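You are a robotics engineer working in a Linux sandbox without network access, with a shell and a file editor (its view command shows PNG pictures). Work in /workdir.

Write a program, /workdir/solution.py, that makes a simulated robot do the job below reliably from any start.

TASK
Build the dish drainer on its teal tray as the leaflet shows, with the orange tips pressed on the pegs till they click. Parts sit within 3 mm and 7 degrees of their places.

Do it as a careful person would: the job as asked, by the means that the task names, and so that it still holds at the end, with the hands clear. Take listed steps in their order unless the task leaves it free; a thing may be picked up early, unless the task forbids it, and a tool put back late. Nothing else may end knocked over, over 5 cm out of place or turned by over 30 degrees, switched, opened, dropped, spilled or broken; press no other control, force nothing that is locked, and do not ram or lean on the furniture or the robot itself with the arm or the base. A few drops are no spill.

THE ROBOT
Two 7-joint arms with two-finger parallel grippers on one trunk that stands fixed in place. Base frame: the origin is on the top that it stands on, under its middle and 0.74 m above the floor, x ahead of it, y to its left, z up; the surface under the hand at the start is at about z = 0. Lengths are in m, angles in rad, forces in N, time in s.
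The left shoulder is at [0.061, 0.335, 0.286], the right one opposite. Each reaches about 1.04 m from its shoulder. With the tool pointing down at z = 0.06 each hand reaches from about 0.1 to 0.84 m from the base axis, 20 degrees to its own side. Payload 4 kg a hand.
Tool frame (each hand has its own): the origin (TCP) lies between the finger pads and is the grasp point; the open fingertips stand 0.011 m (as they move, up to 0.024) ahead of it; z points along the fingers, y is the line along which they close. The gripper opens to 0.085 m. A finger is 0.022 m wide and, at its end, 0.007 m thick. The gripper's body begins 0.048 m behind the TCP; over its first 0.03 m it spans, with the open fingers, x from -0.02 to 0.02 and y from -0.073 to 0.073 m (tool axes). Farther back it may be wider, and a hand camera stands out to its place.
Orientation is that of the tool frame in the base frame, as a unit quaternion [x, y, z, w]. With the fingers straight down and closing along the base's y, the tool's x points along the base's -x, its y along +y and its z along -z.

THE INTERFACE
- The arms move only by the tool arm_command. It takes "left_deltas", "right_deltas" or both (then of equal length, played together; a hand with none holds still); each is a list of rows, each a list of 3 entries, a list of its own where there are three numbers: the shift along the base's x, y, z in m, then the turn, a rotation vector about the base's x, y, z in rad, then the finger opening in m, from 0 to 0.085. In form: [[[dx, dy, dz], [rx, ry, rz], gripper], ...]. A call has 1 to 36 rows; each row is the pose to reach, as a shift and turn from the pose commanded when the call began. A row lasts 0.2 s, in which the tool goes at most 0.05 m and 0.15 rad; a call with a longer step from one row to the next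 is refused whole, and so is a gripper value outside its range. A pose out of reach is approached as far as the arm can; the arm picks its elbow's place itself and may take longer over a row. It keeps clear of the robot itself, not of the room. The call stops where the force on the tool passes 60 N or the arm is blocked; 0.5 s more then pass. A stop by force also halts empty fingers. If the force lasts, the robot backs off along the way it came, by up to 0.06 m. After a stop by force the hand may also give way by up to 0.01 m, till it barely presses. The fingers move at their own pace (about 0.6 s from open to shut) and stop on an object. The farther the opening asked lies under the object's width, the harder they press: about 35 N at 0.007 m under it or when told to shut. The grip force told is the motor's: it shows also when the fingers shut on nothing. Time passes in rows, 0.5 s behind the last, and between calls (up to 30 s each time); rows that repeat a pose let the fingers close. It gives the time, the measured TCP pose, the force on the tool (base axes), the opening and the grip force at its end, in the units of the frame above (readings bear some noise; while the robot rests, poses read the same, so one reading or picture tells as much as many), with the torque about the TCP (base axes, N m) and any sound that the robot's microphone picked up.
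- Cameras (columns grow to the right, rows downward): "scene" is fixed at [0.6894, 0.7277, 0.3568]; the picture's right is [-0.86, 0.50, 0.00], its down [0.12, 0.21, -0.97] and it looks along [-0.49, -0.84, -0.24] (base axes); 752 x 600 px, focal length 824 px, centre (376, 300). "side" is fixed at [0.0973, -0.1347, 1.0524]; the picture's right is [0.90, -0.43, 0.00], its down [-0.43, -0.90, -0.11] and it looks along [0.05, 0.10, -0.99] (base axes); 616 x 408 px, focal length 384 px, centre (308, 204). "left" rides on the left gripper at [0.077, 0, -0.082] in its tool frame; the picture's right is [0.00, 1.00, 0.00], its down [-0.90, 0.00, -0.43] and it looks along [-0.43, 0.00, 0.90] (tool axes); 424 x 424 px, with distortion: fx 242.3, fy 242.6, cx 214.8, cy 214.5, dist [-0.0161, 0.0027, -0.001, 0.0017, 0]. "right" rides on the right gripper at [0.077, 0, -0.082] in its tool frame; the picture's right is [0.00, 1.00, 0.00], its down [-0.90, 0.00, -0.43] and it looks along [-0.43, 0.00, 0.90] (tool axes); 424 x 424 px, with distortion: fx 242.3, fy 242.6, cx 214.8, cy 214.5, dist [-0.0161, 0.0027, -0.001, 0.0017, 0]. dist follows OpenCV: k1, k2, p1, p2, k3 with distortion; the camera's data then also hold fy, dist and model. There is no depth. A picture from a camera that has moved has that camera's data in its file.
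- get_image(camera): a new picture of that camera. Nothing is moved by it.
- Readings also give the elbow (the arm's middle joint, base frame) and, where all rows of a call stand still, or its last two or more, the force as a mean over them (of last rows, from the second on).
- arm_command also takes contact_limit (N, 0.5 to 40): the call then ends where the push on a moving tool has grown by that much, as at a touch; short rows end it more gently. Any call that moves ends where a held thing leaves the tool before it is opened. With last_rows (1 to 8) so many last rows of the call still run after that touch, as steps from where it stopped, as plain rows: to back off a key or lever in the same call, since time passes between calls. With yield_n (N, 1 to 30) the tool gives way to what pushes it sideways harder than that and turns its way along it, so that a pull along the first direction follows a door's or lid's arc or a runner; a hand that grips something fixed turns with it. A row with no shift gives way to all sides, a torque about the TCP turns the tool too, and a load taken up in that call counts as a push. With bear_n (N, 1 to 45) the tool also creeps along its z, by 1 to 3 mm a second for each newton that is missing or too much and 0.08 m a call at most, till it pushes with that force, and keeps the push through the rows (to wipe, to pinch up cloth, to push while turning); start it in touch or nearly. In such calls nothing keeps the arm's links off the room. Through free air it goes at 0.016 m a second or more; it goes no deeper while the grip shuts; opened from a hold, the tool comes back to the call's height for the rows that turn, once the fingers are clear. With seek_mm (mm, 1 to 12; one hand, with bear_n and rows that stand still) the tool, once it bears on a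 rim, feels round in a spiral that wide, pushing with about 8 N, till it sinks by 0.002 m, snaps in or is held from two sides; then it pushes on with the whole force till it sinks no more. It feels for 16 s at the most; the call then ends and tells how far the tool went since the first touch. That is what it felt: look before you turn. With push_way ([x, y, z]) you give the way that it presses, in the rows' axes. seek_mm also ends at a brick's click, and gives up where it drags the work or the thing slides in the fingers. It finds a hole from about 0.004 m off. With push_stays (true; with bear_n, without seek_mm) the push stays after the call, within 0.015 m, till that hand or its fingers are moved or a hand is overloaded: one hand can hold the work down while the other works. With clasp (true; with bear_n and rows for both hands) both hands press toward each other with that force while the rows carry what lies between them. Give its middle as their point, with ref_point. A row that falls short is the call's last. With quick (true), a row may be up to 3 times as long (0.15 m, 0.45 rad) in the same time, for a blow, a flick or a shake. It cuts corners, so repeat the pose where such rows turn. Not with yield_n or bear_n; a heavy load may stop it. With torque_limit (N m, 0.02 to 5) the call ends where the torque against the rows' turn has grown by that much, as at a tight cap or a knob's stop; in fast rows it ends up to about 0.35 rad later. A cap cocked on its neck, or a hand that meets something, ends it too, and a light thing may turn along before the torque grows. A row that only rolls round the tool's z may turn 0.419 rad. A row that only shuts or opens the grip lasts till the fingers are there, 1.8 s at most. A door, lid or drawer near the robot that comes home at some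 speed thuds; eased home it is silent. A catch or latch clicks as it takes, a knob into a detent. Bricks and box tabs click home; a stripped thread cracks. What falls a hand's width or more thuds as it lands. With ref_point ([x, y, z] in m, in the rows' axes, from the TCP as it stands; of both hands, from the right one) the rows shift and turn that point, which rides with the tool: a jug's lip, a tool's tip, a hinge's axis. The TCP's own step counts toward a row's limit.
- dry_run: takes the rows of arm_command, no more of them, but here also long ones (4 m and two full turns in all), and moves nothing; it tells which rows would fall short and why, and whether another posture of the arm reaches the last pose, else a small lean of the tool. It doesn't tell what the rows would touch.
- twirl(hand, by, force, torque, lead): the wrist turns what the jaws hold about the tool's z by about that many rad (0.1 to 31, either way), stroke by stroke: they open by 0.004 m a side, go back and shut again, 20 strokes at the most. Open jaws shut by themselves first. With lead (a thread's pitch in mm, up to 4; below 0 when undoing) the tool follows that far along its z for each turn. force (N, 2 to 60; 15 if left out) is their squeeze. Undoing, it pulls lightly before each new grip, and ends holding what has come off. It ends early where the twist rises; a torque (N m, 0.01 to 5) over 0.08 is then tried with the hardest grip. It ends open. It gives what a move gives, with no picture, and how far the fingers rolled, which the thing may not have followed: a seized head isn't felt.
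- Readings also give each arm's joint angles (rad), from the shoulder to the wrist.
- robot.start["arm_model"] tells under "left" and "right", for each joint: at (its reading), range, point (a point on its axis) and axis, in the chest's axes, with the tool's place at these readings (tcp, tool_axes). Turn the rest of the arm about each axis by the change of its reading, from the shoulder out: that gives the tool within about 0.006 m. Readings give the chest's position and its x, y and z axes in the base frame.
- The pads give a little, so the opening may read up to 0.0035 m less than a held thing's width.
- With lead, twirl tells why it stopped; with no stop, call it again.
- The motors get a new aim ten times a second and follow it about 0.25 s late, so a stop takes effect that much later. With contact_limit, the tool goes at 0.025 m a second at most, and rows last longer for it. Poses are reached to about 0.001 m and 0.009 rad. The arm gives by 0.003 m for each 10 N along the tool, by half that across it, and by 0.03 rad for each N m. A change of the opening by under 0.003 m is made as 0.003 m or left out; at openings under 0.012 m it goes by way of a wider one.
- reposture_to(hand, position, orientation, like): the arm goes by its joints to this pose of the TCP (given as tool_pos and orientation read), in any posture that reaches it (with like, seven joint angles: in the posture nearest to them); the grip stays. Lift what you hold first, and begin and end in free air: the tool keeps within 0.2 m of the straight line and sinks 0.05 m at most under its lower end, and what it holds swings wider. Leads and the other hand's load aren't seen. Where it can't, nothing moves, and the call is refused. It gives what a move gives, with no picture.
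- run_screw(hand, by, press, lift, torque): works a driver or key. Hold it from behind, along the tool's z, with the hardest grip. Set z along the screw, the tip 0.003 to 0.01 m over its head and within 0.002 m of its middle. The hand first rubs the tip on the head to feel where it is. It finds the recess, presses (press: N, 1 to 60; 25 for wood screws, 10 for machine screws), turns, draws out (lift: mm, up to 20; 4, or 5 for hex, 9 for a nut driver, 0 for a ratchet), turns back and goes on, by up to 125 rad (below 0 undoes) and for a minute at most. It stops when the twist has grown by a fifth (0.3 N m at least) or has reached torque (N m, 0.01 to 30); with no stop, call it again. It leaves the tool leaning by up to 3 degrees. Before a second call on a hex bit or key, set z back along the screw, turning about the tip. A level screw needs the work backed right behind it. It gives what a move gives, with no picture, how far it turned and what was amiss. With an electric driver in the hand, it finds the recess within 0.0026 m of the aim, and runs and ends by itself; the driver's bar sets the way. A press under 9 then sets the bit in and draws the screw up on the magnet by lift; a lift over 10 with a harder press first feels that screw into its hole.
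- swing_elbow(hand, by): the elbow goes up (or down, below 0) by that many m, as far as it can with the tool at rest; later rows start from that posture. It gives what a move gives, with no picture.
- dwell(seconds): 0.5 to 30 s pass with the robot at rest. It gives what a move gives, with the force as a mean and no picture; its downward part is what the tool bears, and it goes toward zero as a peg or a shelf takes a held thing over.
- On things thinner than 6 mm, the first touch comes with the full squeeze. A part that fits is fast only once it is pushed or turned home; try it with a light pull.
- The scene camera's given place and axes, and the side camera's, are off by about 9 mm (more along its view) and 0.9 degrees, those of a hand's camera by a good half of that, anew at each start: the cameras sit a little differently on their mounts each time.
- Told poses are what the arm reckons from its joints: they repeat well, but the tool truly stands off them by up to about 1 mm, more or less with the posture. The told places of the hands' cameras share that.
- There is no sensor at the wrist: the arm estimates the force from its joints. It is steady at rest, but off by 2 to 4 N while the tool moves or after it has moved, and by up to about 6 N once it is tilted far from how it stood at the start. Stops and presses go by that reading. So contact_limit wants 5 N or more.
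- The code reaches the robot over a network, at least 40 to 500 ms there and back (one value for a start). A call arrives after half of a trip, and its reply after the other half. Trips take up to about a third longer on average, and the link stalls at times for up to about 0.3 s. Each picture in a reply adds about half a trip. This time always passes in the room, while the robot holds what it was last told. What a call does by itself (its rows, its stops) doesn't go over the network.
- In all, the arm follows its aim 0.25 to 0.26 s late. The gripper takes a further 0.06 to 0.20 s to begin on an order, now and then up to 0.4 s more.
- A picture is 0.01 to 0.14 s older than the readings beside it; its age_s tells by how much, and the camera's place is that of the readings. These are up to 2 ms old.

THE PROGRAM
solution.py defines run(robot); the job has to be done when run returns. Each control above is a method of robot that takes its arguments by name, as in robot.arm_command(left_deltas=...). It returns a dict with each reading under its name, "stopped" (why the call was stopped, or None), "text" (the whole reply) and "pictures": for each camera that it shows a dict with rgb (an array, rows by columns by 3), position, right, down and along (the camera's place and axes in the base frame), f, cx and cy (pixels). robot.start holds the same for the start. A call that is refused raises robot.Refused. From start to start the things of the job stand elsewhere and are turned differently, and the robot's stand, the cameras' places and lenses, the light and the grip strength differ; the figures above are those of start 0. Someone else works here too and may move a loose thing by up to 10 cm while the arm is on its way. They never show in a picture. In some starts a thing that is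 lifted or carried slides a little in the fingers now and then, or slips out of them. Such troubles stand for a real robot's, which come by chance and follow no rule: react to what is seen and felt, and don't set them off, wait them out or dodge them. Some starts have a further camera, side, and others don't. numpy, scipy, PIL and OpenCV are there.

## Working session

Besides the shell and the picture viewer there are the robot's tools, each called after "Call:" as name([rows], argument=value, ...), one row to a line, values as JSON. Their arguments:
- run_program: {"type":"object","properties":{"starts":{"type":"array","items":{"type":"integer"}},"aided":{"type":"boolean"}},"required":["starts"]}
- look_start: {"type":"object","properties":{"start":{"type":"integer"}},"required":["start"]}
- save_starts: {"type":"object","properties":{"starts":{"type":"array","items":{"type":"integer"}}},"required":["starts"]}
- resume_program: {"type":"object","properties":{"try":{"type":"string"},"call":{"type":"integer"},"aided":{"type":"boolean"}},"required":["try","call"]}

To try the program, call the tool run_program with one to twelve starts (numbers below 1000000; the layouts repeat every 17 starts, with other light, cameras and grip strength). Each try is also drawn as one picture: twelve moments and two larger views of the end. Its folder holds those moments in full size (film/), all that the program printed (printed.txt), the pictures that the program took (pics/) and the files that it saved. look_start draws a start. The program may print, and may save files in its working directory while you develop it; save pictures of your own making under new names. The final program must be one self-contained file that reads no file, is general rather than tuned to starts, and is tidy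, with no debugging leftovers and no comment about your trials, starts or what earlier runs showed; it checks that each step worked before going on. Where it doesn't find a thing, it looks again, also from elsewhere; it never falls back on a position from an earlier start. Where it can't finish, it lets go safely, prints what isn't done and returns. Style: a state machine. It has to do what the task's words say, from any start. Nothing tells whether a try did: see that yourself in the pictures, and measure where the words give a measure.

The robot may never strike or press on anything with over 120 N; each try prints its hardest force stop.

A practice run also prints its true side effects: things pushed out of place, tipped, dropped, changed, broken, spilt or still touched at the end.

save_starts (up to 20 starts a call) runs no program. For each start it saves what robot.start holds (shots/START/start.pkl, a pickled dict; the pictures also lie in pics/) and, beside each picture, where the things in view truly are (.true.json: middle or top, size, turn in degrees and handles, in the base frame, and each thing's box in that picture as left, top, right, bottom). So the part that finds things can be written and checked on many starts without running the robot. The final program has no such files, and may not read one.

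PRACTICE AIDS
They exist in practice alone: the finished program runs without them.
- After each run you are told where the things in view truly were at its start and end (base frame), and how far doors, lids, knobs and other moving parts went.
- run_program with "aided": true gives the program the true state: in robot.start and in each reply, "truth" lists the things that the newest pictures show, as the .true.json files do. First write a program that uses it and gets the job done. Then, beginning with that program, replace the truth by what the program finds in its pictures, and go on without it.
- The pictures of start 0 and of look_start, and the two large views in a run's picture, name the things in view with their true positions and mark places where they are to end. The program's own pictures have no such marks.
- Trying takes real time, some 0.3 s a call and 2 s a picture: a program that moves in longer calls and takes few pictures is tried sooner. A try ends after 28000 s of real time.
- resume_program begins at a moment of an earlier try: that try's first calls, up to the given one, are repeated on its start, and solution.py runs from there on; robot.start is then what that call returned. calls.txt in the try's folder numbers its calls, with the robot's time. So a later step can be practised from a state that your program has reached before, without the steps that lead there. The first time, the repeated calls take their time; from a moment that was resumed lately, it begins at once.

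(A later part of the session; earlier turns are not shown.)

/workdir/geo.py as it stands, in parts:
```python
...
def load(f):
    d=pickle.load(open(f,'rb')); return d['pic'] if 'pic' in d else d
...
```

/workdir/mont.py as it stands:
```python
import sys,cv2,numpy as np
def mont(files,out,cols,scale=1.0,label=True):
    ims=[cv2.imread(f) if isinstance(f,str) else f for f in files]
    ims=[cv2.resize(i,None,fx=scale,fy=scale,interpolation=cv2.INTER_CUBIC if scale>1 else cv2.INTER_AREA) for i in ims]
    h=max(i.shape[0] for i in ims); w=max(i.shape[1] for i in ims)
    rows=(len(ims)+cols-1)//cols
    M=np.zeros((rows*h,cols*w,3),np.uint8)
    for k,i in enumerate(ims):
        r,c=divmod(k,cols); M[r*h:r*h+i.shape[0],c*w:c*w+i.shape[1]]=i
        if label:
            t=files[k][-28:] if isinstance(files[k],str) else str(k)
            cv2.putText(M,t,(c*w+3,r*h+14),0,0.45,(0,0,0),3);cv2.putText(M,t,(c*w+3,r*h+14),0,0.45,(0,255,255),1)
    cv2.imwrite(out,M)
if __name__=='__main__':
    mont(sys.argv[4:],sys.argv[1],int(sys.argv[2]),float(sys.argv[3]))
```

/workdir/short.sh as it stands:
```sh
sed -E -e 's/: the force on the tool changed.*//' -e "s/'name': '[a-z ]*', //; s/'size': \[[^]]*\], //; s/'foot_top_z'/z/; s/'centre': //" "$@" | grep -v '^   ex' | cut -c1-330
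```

```bash
cd /workdir; for s in 3 10; do echo "#### $s"; bash short.sh runs/007_start$s/printed.txt | grep -E '^==|held|MOVED|!!|foot z|END|FAIL' | cut -c1-170 | head -62; done; cd runs/007_start0; python3 ../../mont.py ../../v/m1.png 5 0.8 08?.png 09a.png 09b.png 09cc.png 09d.png 09e.png 01?.png
```

```text
#### 3
== plate hoop 0 left 0.08 {[0.33, 0.331, 0.053], 'yaw': -60.0, 'tilt': 0, z: [0.008, 0.099]}
    held {[0.319, 0.104, 0.085], 'yaw': -88.0, 'tilt': 0, z: [0.04, 0.131]} want [319.2 104.4  30. ] tray [323.  -4.   0.]
    foot z 14.2
    END {[0.32, 0.104, 0.059], 'yaw': -88.0, 'tilt': 0, z: [0.014, 0.105]} rel [-108.     0.8   14. ] tray [323.  -4.   0.]
== plate hoop 1 left 0.15 {[0.35, 0.296, 0.053], 'yaw': -60.0, 'tilt': 0, z: [0.008, 0.099]}
    held {[0.32, 0.073, 0.086], 'yaw': -88.0, 'tilt': 0, z: [0.04, 0.131]} want [320.3  72.5  30. ] tray [323.  -4.   0.]
    foot z 13.8
    END {[0.321, 0.072, 0.059], 'yaw': -88.0, 'tilt': 0, z: [0.014, 0.105]} rel [-76.    0.7  14. ] tray [323.  -4.   0.]
== plate hoop 2 left 0.18 {[0.37, 0.262, 0.053], 'yaw': -60.0, 'tilt': 0, z: [0.008, 0.099]}
    held {[0.321, 0.041, 0.086], 'yaw': -88.0, 'tilt': 0, z: [0.04, 0.131]} want [321.4  40.5  30. ] tray [323.  -4.   0.]
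    foot z 13.6
    END {[0.322, 0.04, 0.059], 'yaw': -88.0, 'tilt': 0, z: [0.014, 0.105]} rel [-44.    0.5  14. ] tray [323.  -4.   0.]
== plate hoop 3 left 0.23 {[0.39, 0.227, 0.053], 'yaw': -60.0, 'tilt': 0, z: [0.008, 0.099]}
    held {[0.322, 0.007, 0.085], 'yaw': -88.0, 'tilt': 3, z: [0.04, 0.131]} want [322.6   8.5  30. ] tray [323.  -4.   0.]
    foot z 29.1
   !! 106.7 ['the left tool went since the first touch: [-0.0001, 0.0002, -0.0158]', 'stopped in row 2 (left hand): it sank and bears again, or is held from two sides; th
    seek t 106.7 pos [322.3   8.2 107.8] F [-1.6, 2.5, 2.6] w 12.7 gf 24.3 stopped in row 2 (left hand): it sank and bears again, or is held from two sides; the commanded
    foot z 13.3
    foot z 13.2
    END {[0.323, 0.008, 0.059], 'yaw': -88.0, 'tilt': 0, z: [0.014, 0.105]} rel [-12.    0.4  14. ] tray [323.  -4.   0.]
== cutlery cup 0 right 0.08 {[0.166, -0.002, 0.039], 'yaw': -147.0, 'tilt': 0, z: [0.0, 0.078]}
    held {[0.351, -0.1, 0.075], 'yaw': 92.0, 'tilt': 0, z: [0.035, 0.114]} want [ 351.9 -100.1   26. ] tray [323.  -4.   0.]
    foot z 13.9
    END {[0.352, -0.1, 0.053], 'yaw': 92.0, 'tilt': 0, z: [0.014, 0.092]} rel [97.  25.6 14. ] tray [323.  -4.   0.]
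== cup divider 0 right 0.03 {[0.314, -0.333, 0.055], 'yaw': -92.0, 'tilt': 0, z: [0.008, 0.102]}
    held {[0.351, -0.101, 0.15], 'yaw': -88.0, 'tilt': 0, z: [0.103, 0.197]} want [ 351.9 -100.1   92. ] tray [323.  -4.   0.]
    foot z 17.6
    END {[0.352, -0.1, 0.065], 'yaw': -88.0, 'tilt': 0, z: [0.018, 0.112]} rel [97.  25.6 18. ] tray [323.  -4.   0.]
== cup peg 0 right -0.37 {[0.18, -0.328, 0.061], 'yaw': -92.0, 'tilt': 0, z: [0.008, 0.113]}
FAIL Refused('row 1 steps farther than a row can; nothing moved')
== cup peg 1 right -0.24 {[0.224, -0.33, 0.061], 'yaw': -92.0, 'tilt': 0, z: [0.008, 0.113]}
    held {[0.268, -0.331, 0.061], 'yaw': -92.0, 'tilt': 0, z: [0.008, 0.113]} want [ 284.4 -101.4   34. ] tray [323.  -4.   0.]
    foot z 1.5
    END {[0.268, -0.331, 0.061], 'yaw': -92.0, 'tilt': 0, z: [0.008, 0.113]} rel [324.9 -66.4   8. ] tray [323.  -4.   0.]
== cup peg 2 right -0.12 {[0.268, -0.331, 0.061], 'yaw': -92.0, 'tilt': 0, z: [0.008, 0.113]}
    held {[0.283, -0.042, 0.097], 'yaw': 2.0, 'tilt': 0, z: [0.044, 0.149]} want [282.3 -41.4  34. ] tray [323.  -4.   0.]
    foot z 13.7
    END {[0.282, -0.042, 0.067], 'yaw': 2.0, 'tilt': 0, z: [0.014, 0.119]} rel [ 36.5 -42.3  14. ] tray [323.  -4.   0.]
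== peg tip 0 right 0.07 {[0.435, -0.207, 0.009], 'yaw': -11.0, 'tilt': 0, z: [0.0, 0.017]}
    held {[0.365, -0.038, 0.138], 'yaw': 2.0, 'tilt': 0, z: [0.129, 0.146]} want [282. -42. 119.] tray [323.  -4.   0.]
    foot z 112.3
   !! 266.2 ['heard: snap']
    foot z 104.4
    END {[0.283, -0.041, 0.116], 'yaw': 2.0, 'tilt': 0, z: [0.108, 0.125]} rel [ 35.6 -41.3 108. ] tray [323.  -4.   0.]
== peg tip 1 left 0.19 {[0.429, 0.073, 0.009], 'yaw': -36.0, 'tilt': 0, z: [0.0, 0.017]}
    held {[0.283, -0.041, 0.116], 'yaw': 2.0, 'tilt': 0, z: [0.108, 0.125]} want [283. -41. 119.] tray [323.  -4.   0.]
    foot z 124.4
    foot z 120.4
   !! 303.7 ['heard: thud']
    END {[0.283, -0.041, 0.116], 'yaw': 7.0, 'tilt': 0, z: [0.108, 0.125]} rel [ 35.6 -41.3 108. ] tray [323.  -4.   0.]
== peg tip 2 left -0.24 {[0.157, -0.092, 0.009], 'yaw': 49.0, 'tilt': 0, z: [0.0, 0.017]}
    held {[0.283, -0.041, 0.138], 'yaw': 92.0, 'tilt': 0, z: [0.129, 0.146]} want [283. -41. 119.] tray [323.  -4.   0.]
    foot z 120.9
    foot z 117.8
    END {[0.283, -0.041, 0.116], 'yaw': 2.0, 'tilt': 0, z: [0.108, 0.125]} rel [ 35.6 -41.3 108. ] tray [323.  -4.   0.]
#### 10
== plate hoop 0 left -0.15 {[0.243, 0.374, 0.053], 'yaw': -86.0, 'tilt': 0, z: [0.008, 0.099]}
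   !! 29.5 ['stopped in row 2 (left hand): the held thing left the tool; the commanded pose is now the measured one']
    up t 29.5 pos [243.4 374.2 130.5] F [0.7, 0.8, -1.4] w 2.5 gf 0.1 stopped in row 2 (left hand): the held thing left the tool; the commanded pose is now the measured o
    held {[0.252, 0.254, 0.053], 'yaw': -86.0, 'tilt': 0, z: [0.008, 0.099]} want [252.3 155.6  30. ] tray [217.  53.   0.]
    foot z -3.0
    END {[0.252, 0.254, 0.053], 'yaw': -86.0, 'tilt': 0, z: [0.008, 0.099]} rel [-201.4  -32.3    8. ] tray [217.  53.   0.]
== plate hoop 1 left -0.16 {[0.246, 0.334, 0.053], 'yaw': -86.0, 'tilt': 0, z: [0.008, 0.099]}
    held {[0.242, 0.126, 0.07], 'yaw': -109.0, 'tilt': 1, z: [0.025, 0.116]} want [241.9 125.3  30. ] tray [217.  53.   0.]
    foot z 28.7
   !! 76.4 ['the left tool went since the first touch: [-0.0059, 0.004, 0.0062]', 'stopped in row 2 (left hand): the held thing left the tool; the commanded pose is now t
    seek t 76.4 pos [235.9 129.2 129.4] F [-0.3, -0.1, 0.2] w 1.5 gf 0.0 stopped in row 2 (left hand): the held thing left the tool; the commanded pose is now the measure
    foot z 34.9
    foot z 34.8
    END {[0.242, 0.123, 0.059], 'yaw': -109.0, 'tilt': 4, z: [0.014, 0.105]} rel [-74.   -0.1  14. ] tray [218.  53.   0.]
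== plate hoop 2 left -0.14 {[0.249, 0.294, 0.053], 'yaw': -86.0, 'tilt': 0, z: [0.008, 0.099]}
    held {[0.232, 0.096, 0.08], 'yaw': -108.0, 'tilt': 1, z: [0.034, 0.125]} want [232.5  95.1  30. ] tray [218.  53.   0.]
    foot z 19.3
   !! 116.3 ['the left tool went since the first touch: [0.0008, 0.0023, -0.0021]']
    foot z 17.2
    foot z 17.0
    END {[0.232, 0.099, 0.059], 'yaw': -109.0, 'tilt': 3, z: [0.014, 0.105]} rel [-46.2  -1.1  14. ] tray [218.  55.   0.]
== plate hoop 3 left -0.1 {[0.252, 0.254, 0.053], 'yaw': -86.0, 'tilt': 0, z: [0.008, 0.099]}
    held {[0.224, 0.067, 0.085], 'yaw': -109.0, 'tilt': 1, z: [0.039, 0.13]} want [222.1  66.8  30. ] tray [218.  55.   0.]
    foot z 14.8
    END {[0.221, 0.066, 0.059], 'yaw': -109.0, 'tilt': 0, z: [0.014, 0.105]} rel [-11.4  -0.7  14. ] tray [218.  55.   0.]
== cutlery cup 0 left -0.14 {[0.208, -0.185, 0.039], 'yaw': 118.0, 'tilt': 0, z: [0.0, 0.078]}
    held {[0.21, -0.043, 0.075], 'yaw': 71.0, 'tilt': 0, z: [0.036, 0.115]} want [210.5 -45.   26. ] tray [218.  55.   0.]
    foot z 13.9
    END {[0.21, -0.044, 0.053], 'yaw': 71.0, 'tilt': 0, z: [0.014, 0.092]} rel [95.9 25.6 14. ] tray [217.  55.   0.]
== cup divider 0 right 0.02 {[0.314, -0.31, 0.055], 'yaw': -95.0, 'tilt': 0, z: [0.008, 0.102]}
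    held {[0.209, -0.045, 0.149], 'yaw': -109.0, 'tilt': 0, z: [0.102, 0.196]} want [209.5 -45.   92. ] tray [217.  55.   0.]
    foot z 91.6
   !! 203.7 ['the right tool went since the first touch: [0.0004, 0.0007, -0.0734]', 'stopped in row 2 (right hand): it sank and bears again, or is held from two sides; t
    seek t 203.7 pos [210.1 -43.5 118.1] F [1.4, -1.1, 1.2] w 12.1 gf 32.1 stopped in row 2 (right hand): it sank and bears again, or is held from two sides; the commande
    foot z 18.1
    foot z 18.1
    END {[0.211, -0.044, 0.065], 'yaw': -109.0, 'tilt': 0, z: [0.018, 0.112]} rel [95.6 26.6 18. ] tray [217.  55.   0.]
== cup peg 0 left -0.18 {[0.18, -0.299, 0.061], 'yaw': -95.0, 'tilt': 0, z: [0.008, 0.113]}
    held {[0.244, 0.009, 0.097], 'yaw': -109.0, 'tilt': 0, z: [0.044, 0.149]} want [245.    7.3  34. ] tray [217.  55.   0.]
    foot z 14.1
    END {[0.246, 0.007, 0.067], 'yaw': -109.0, 'tilt': 0, z: [0.014, 0.119]} rel [35.9 43.  14. ] tray [217.  55.   0.]
== cup peg 1 right -0.23 {[0.224, -0.302, 0.061], 'yaw': -95.0, 'tilt': 0, z: [0.008, 0.113]}
    held {[0.246, 0.007, 0.067], 'yaw': -109.0, 'tilt': 0, z: [0.014, 0.119]} want [146.  -22.1  34. ] tray [217.  55.   0.]
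    foot z 2.1
    END {[0.246, 0.007, 0.067], 'yaw': -109.0, 'tilt': 0, z: [0.014, 0.119]} rel [35.9 43.  14. ] tray [217.  55.   0.]
== cup peg 2 right -0.12 {[0.268, -0.306, 0.061], 'yaw': -95.0, 'tilt': 0, z: [0.008, 0.113]}
    held {[0.166, 0.034, 0.097], 'yaw': -19.0, 'tilt': 0, z: [0.044, 0.149]} want [165.6  34.6  34. ] tray [217.  55.   0.]
    foot z 14.3
    END {[0.166, 0.034, 0.067], 'yaw': -19.0, 'tilt': 0, z: [0.014, 0.119]} rel [ 36.5 -41.4  14. ] tray [217.  55.   0.]
== peg tip 0 left 0.07 {[0.44, 0.216, 0.009], 'yaw': 124.0, 'tilt': 0, z: [0.0, 0.017]}
    held {[0.246, 0.008, 0.138], 'yaw': 70.0, 'tilt': 0, z: [0.129, 0.146]} want [246.   7. 119.] tray [217.  55.   0.]
    foot z 111.8
   !! 331.0 ['heard: snap']
    foot z 105.6
    END {[0.245, 0.007, 0.116], 'yaw': 67.0, 'tilt': 0, z: [0.108, 0.125]} rel [ 36.3  42.1 108. ] tray [217.  55.   0.]
== peg tip 1 left -0.2 {[0.349, 0.317, 0.009], 'yaw': 114.0, 'tilt': 0, z: [0.0, 0.017]}
    held {[0.147, -0.023, 0.137], 'yaw': 70.0, 'tilt': 0, z: [0.128, 0.145]} want [166.  34. 119.] tray [217.  55.   0.]
    foot z 112.6
   !! 358.1 ['heard: snap']
    foot z 105.7
    END {[0.166, 0.035, 0.116], 'yaw': 67.0, 'tilt': 0, z: [0.108, 0.125]} rel [ 35.5 -41.7 108. ] tray [217.  55.   0.]
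== peg tip 2 right 0.03 {[0.375, -0.122, 0.009], 'yaw': -126.0, 'tilt': 0, z: [0.0, 0.017]}
```

View /workdir/v/m1.png

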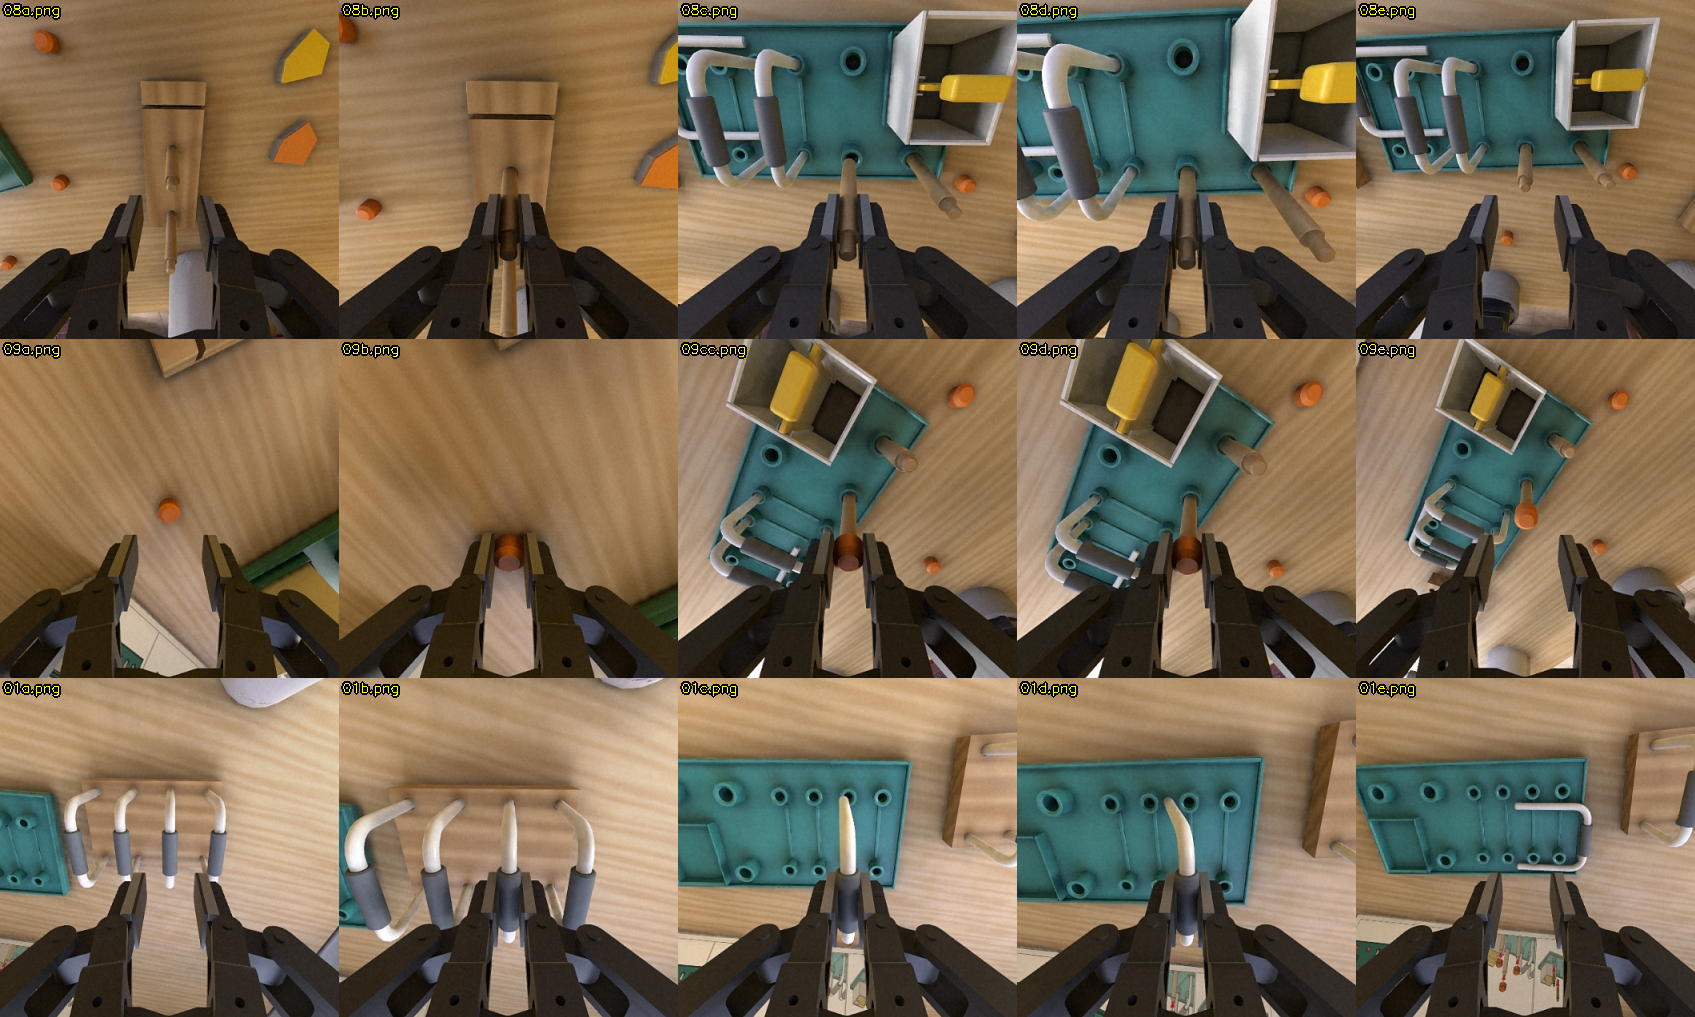

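Call:
save_starts(starts=[101,102,103,104,105,106,107,108,109,110,111,112,113,114,115,116,117,118,119,120])

```text
shots/101: start.pkl, pics/000_scene.true.json, pics/000_right.true.json, pics/000_left.true.json, pics/000_side.true.json
shots/102: start.pkl, pics/000_scene.true.json, pics/000_right.true.json, pics/000_left.true.json, pics/000_side.true.json
shots/103: start.pkl, pics/000_scene.true.json, pics/000_right.true.json, pics/000_left.true.json, pics/000_side.true.json
shots/104: start.pkl, pics/000_scene.true.json, pics/000_right.true.json, pics/000_left.true.json, pics/000_side.true.json
shots/105: start.pkl, pics/000_scene.true.json, pics/000_right.true.json, pics/000_left.true.json, pics/000_side.true.json
shots/106: start.pkl, pics/000_scene.true.json, pics/000_right.true.json, pics/000_left.true.json, pics/000_side.true.json
shots/107: start.pkl, pics/000_scene.true.json, pics/000_right.true.json, pics/000_left.true.json, pics/000_side.true.json
shots/108: start.pkl, pics/000_scene.true.json, pics/000_right.true.json, pics/000_left.true.json, pics/000_side.true.json
shots/109: start.pkl, pics/000_scene.true.json, pics/000_right.true.json, pics/000_left.true.json, pics/000_side.true.json
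shots/110: start.pkl, pics/000_scene.true.json, pics/000_right.true.json, pics/000_left.true.json, pics/000_side.true.json
shots/111: start.pkl, pics/000_scene.true.json, pics/000_right.true.json, pics/000_left.true.json, pics/000_side.true.json
shots/112: start.pkl, pics/000_scene.true.json, pics/000_right.true.json, pics/000_left.true.json, pics/000_side.true.json
shots/113: start.pkl, pics/000_scene.true.json, pics/000_right.true.json, pics/000_left.true.json, pics/000_side.true.json
shots/114: start.pkl, pics/000_scene.true.json, pics/000_right.true.json, pics/000_left.true.json, pics/000_side.true.json
shots/115: start.pkl, pics/000_scene.true.json, pics/000_right.true.json, pics/000_left.true.json, pics/000_side.true.json
shots/116: start.pkl, pics/000_scene.true.json, pics/000_right.true.json, pics/000_left.true.json, pics/000_side.true.json
shots/117: start.pkl, pics/000_scene.true.json, pics/000_right.true.json, pics/000_left.true.json, pics/000_side.true.json
shots/118: start.pkl, pics/000_scene.true.json, pics/000_right.true.json, pics/000_left.true.json, pics/000_side.true.json
shots/119: start.pkl, pics/000_scene.true.json, pics/000_right.true.json, pics/000_left.true.json, pics/000_side.true.json
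shots/120: start.pkl, pics/000_scene.true.json, pics/000_right.true.json, pics/000_left.true.json, pics/000_side.true.json
```

```bash
cd /workdir; python3 - <<'EOF'
from mont import mont
import cv2
f=[f'shots/{s}/pics/000_{c}.png' for s in range(101,121) for c in ('left','right')]
mont(f,'v/m1.png',8,0.5,label=False)
f=[f'shots/{s}/pics/000_side.png' for s in range(101,113)]
mont(f,'v/m2.png',4,0.7,label=True)
EOF
python3 - <<'EOF'
import pickle,json
d=pickle.load(open('/workdir/shots/101/start.pkl','rb'))
print([j['range'] for j in d['arm_model']['left']['joints']] if 'joints' in d['arm_model']['left'] else d['arm_model']['left'])
for s in (101,118):
    for t in json.load(open(f'/workdir/shots/{s}/pics/000_scene.true.json'))['things']:
        if t['name'] in('drainer tray','cutlery cup','peg tip'): print(s,t['name'],t['centre'],t['yaw'])
EOF
```

```text
{'at': [-0.11624, 0.24906, -0.6463, 1.52664, 0.15045, 1.41546, 2.60211], 'range': [[-3.05433, 3.05433], [-2.19911, 2.19911], [-3.05433, 3.05433], [0.03491, 2.53073], [-3.05433, 3.05433], [-2.04204, 2.04204], [-3.05433, 3.05433]], 'point': [[0.06, 0.33, -0.1283], [0.0594, 0.3353, 0.0], [0.1101, 0.3477, 0.2039], [0.1585, 0.3482, 0.4088], [0.3322, 0.2371, 0.3777], [0.422, 0.1832, 0.3614], [0.422, 0.183, 0.1939]], 'axis': [[0.0, 0.0, -1.0], [-0.1159, 0.9933, 0.0], [0.2447, 0.0286, 0.9692], [0.4873, 0.8605, -0.1484], [0.8482, -0.5068, -0.1538], [0.5129, 0.8585, -0.0003], [0.0006, -0.0007, -1.0]], 'slides': [False, False, False, False, False, False, False], 'tcp': [0.4221, 0.1829, 0.0519], 'tool_axes': [[-1.0, -0.001, -0.0006], [-0.001, 1.0, -0.0007], [0.0006, -0.0007, -1.0]]}
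101 drainer tray [0.221, 0.1, 0.017] 55.0
101 cutlery cup [0.424, -0.044, 0.039] 78.0
101 peg tip [0.442, 0.261, 0.009] 92.0
101 peg tip [0.479, 0.308, 0.009] -102.0
101 peg tip [0.372, -0.147, 0.009] 80.0
118 drainer tray [0.221, 0.1, 0.017] 55.0
118 cutlery cup [0.424, -0.044, 0.039] 78.0
118 peg tip [0.442, 0.261, 0.009] 92.0
118 peg tip [0.479, 0.308, 0.009] -102.0
118 peg tip [0.372, -0.147, 0.009] 80.0
```

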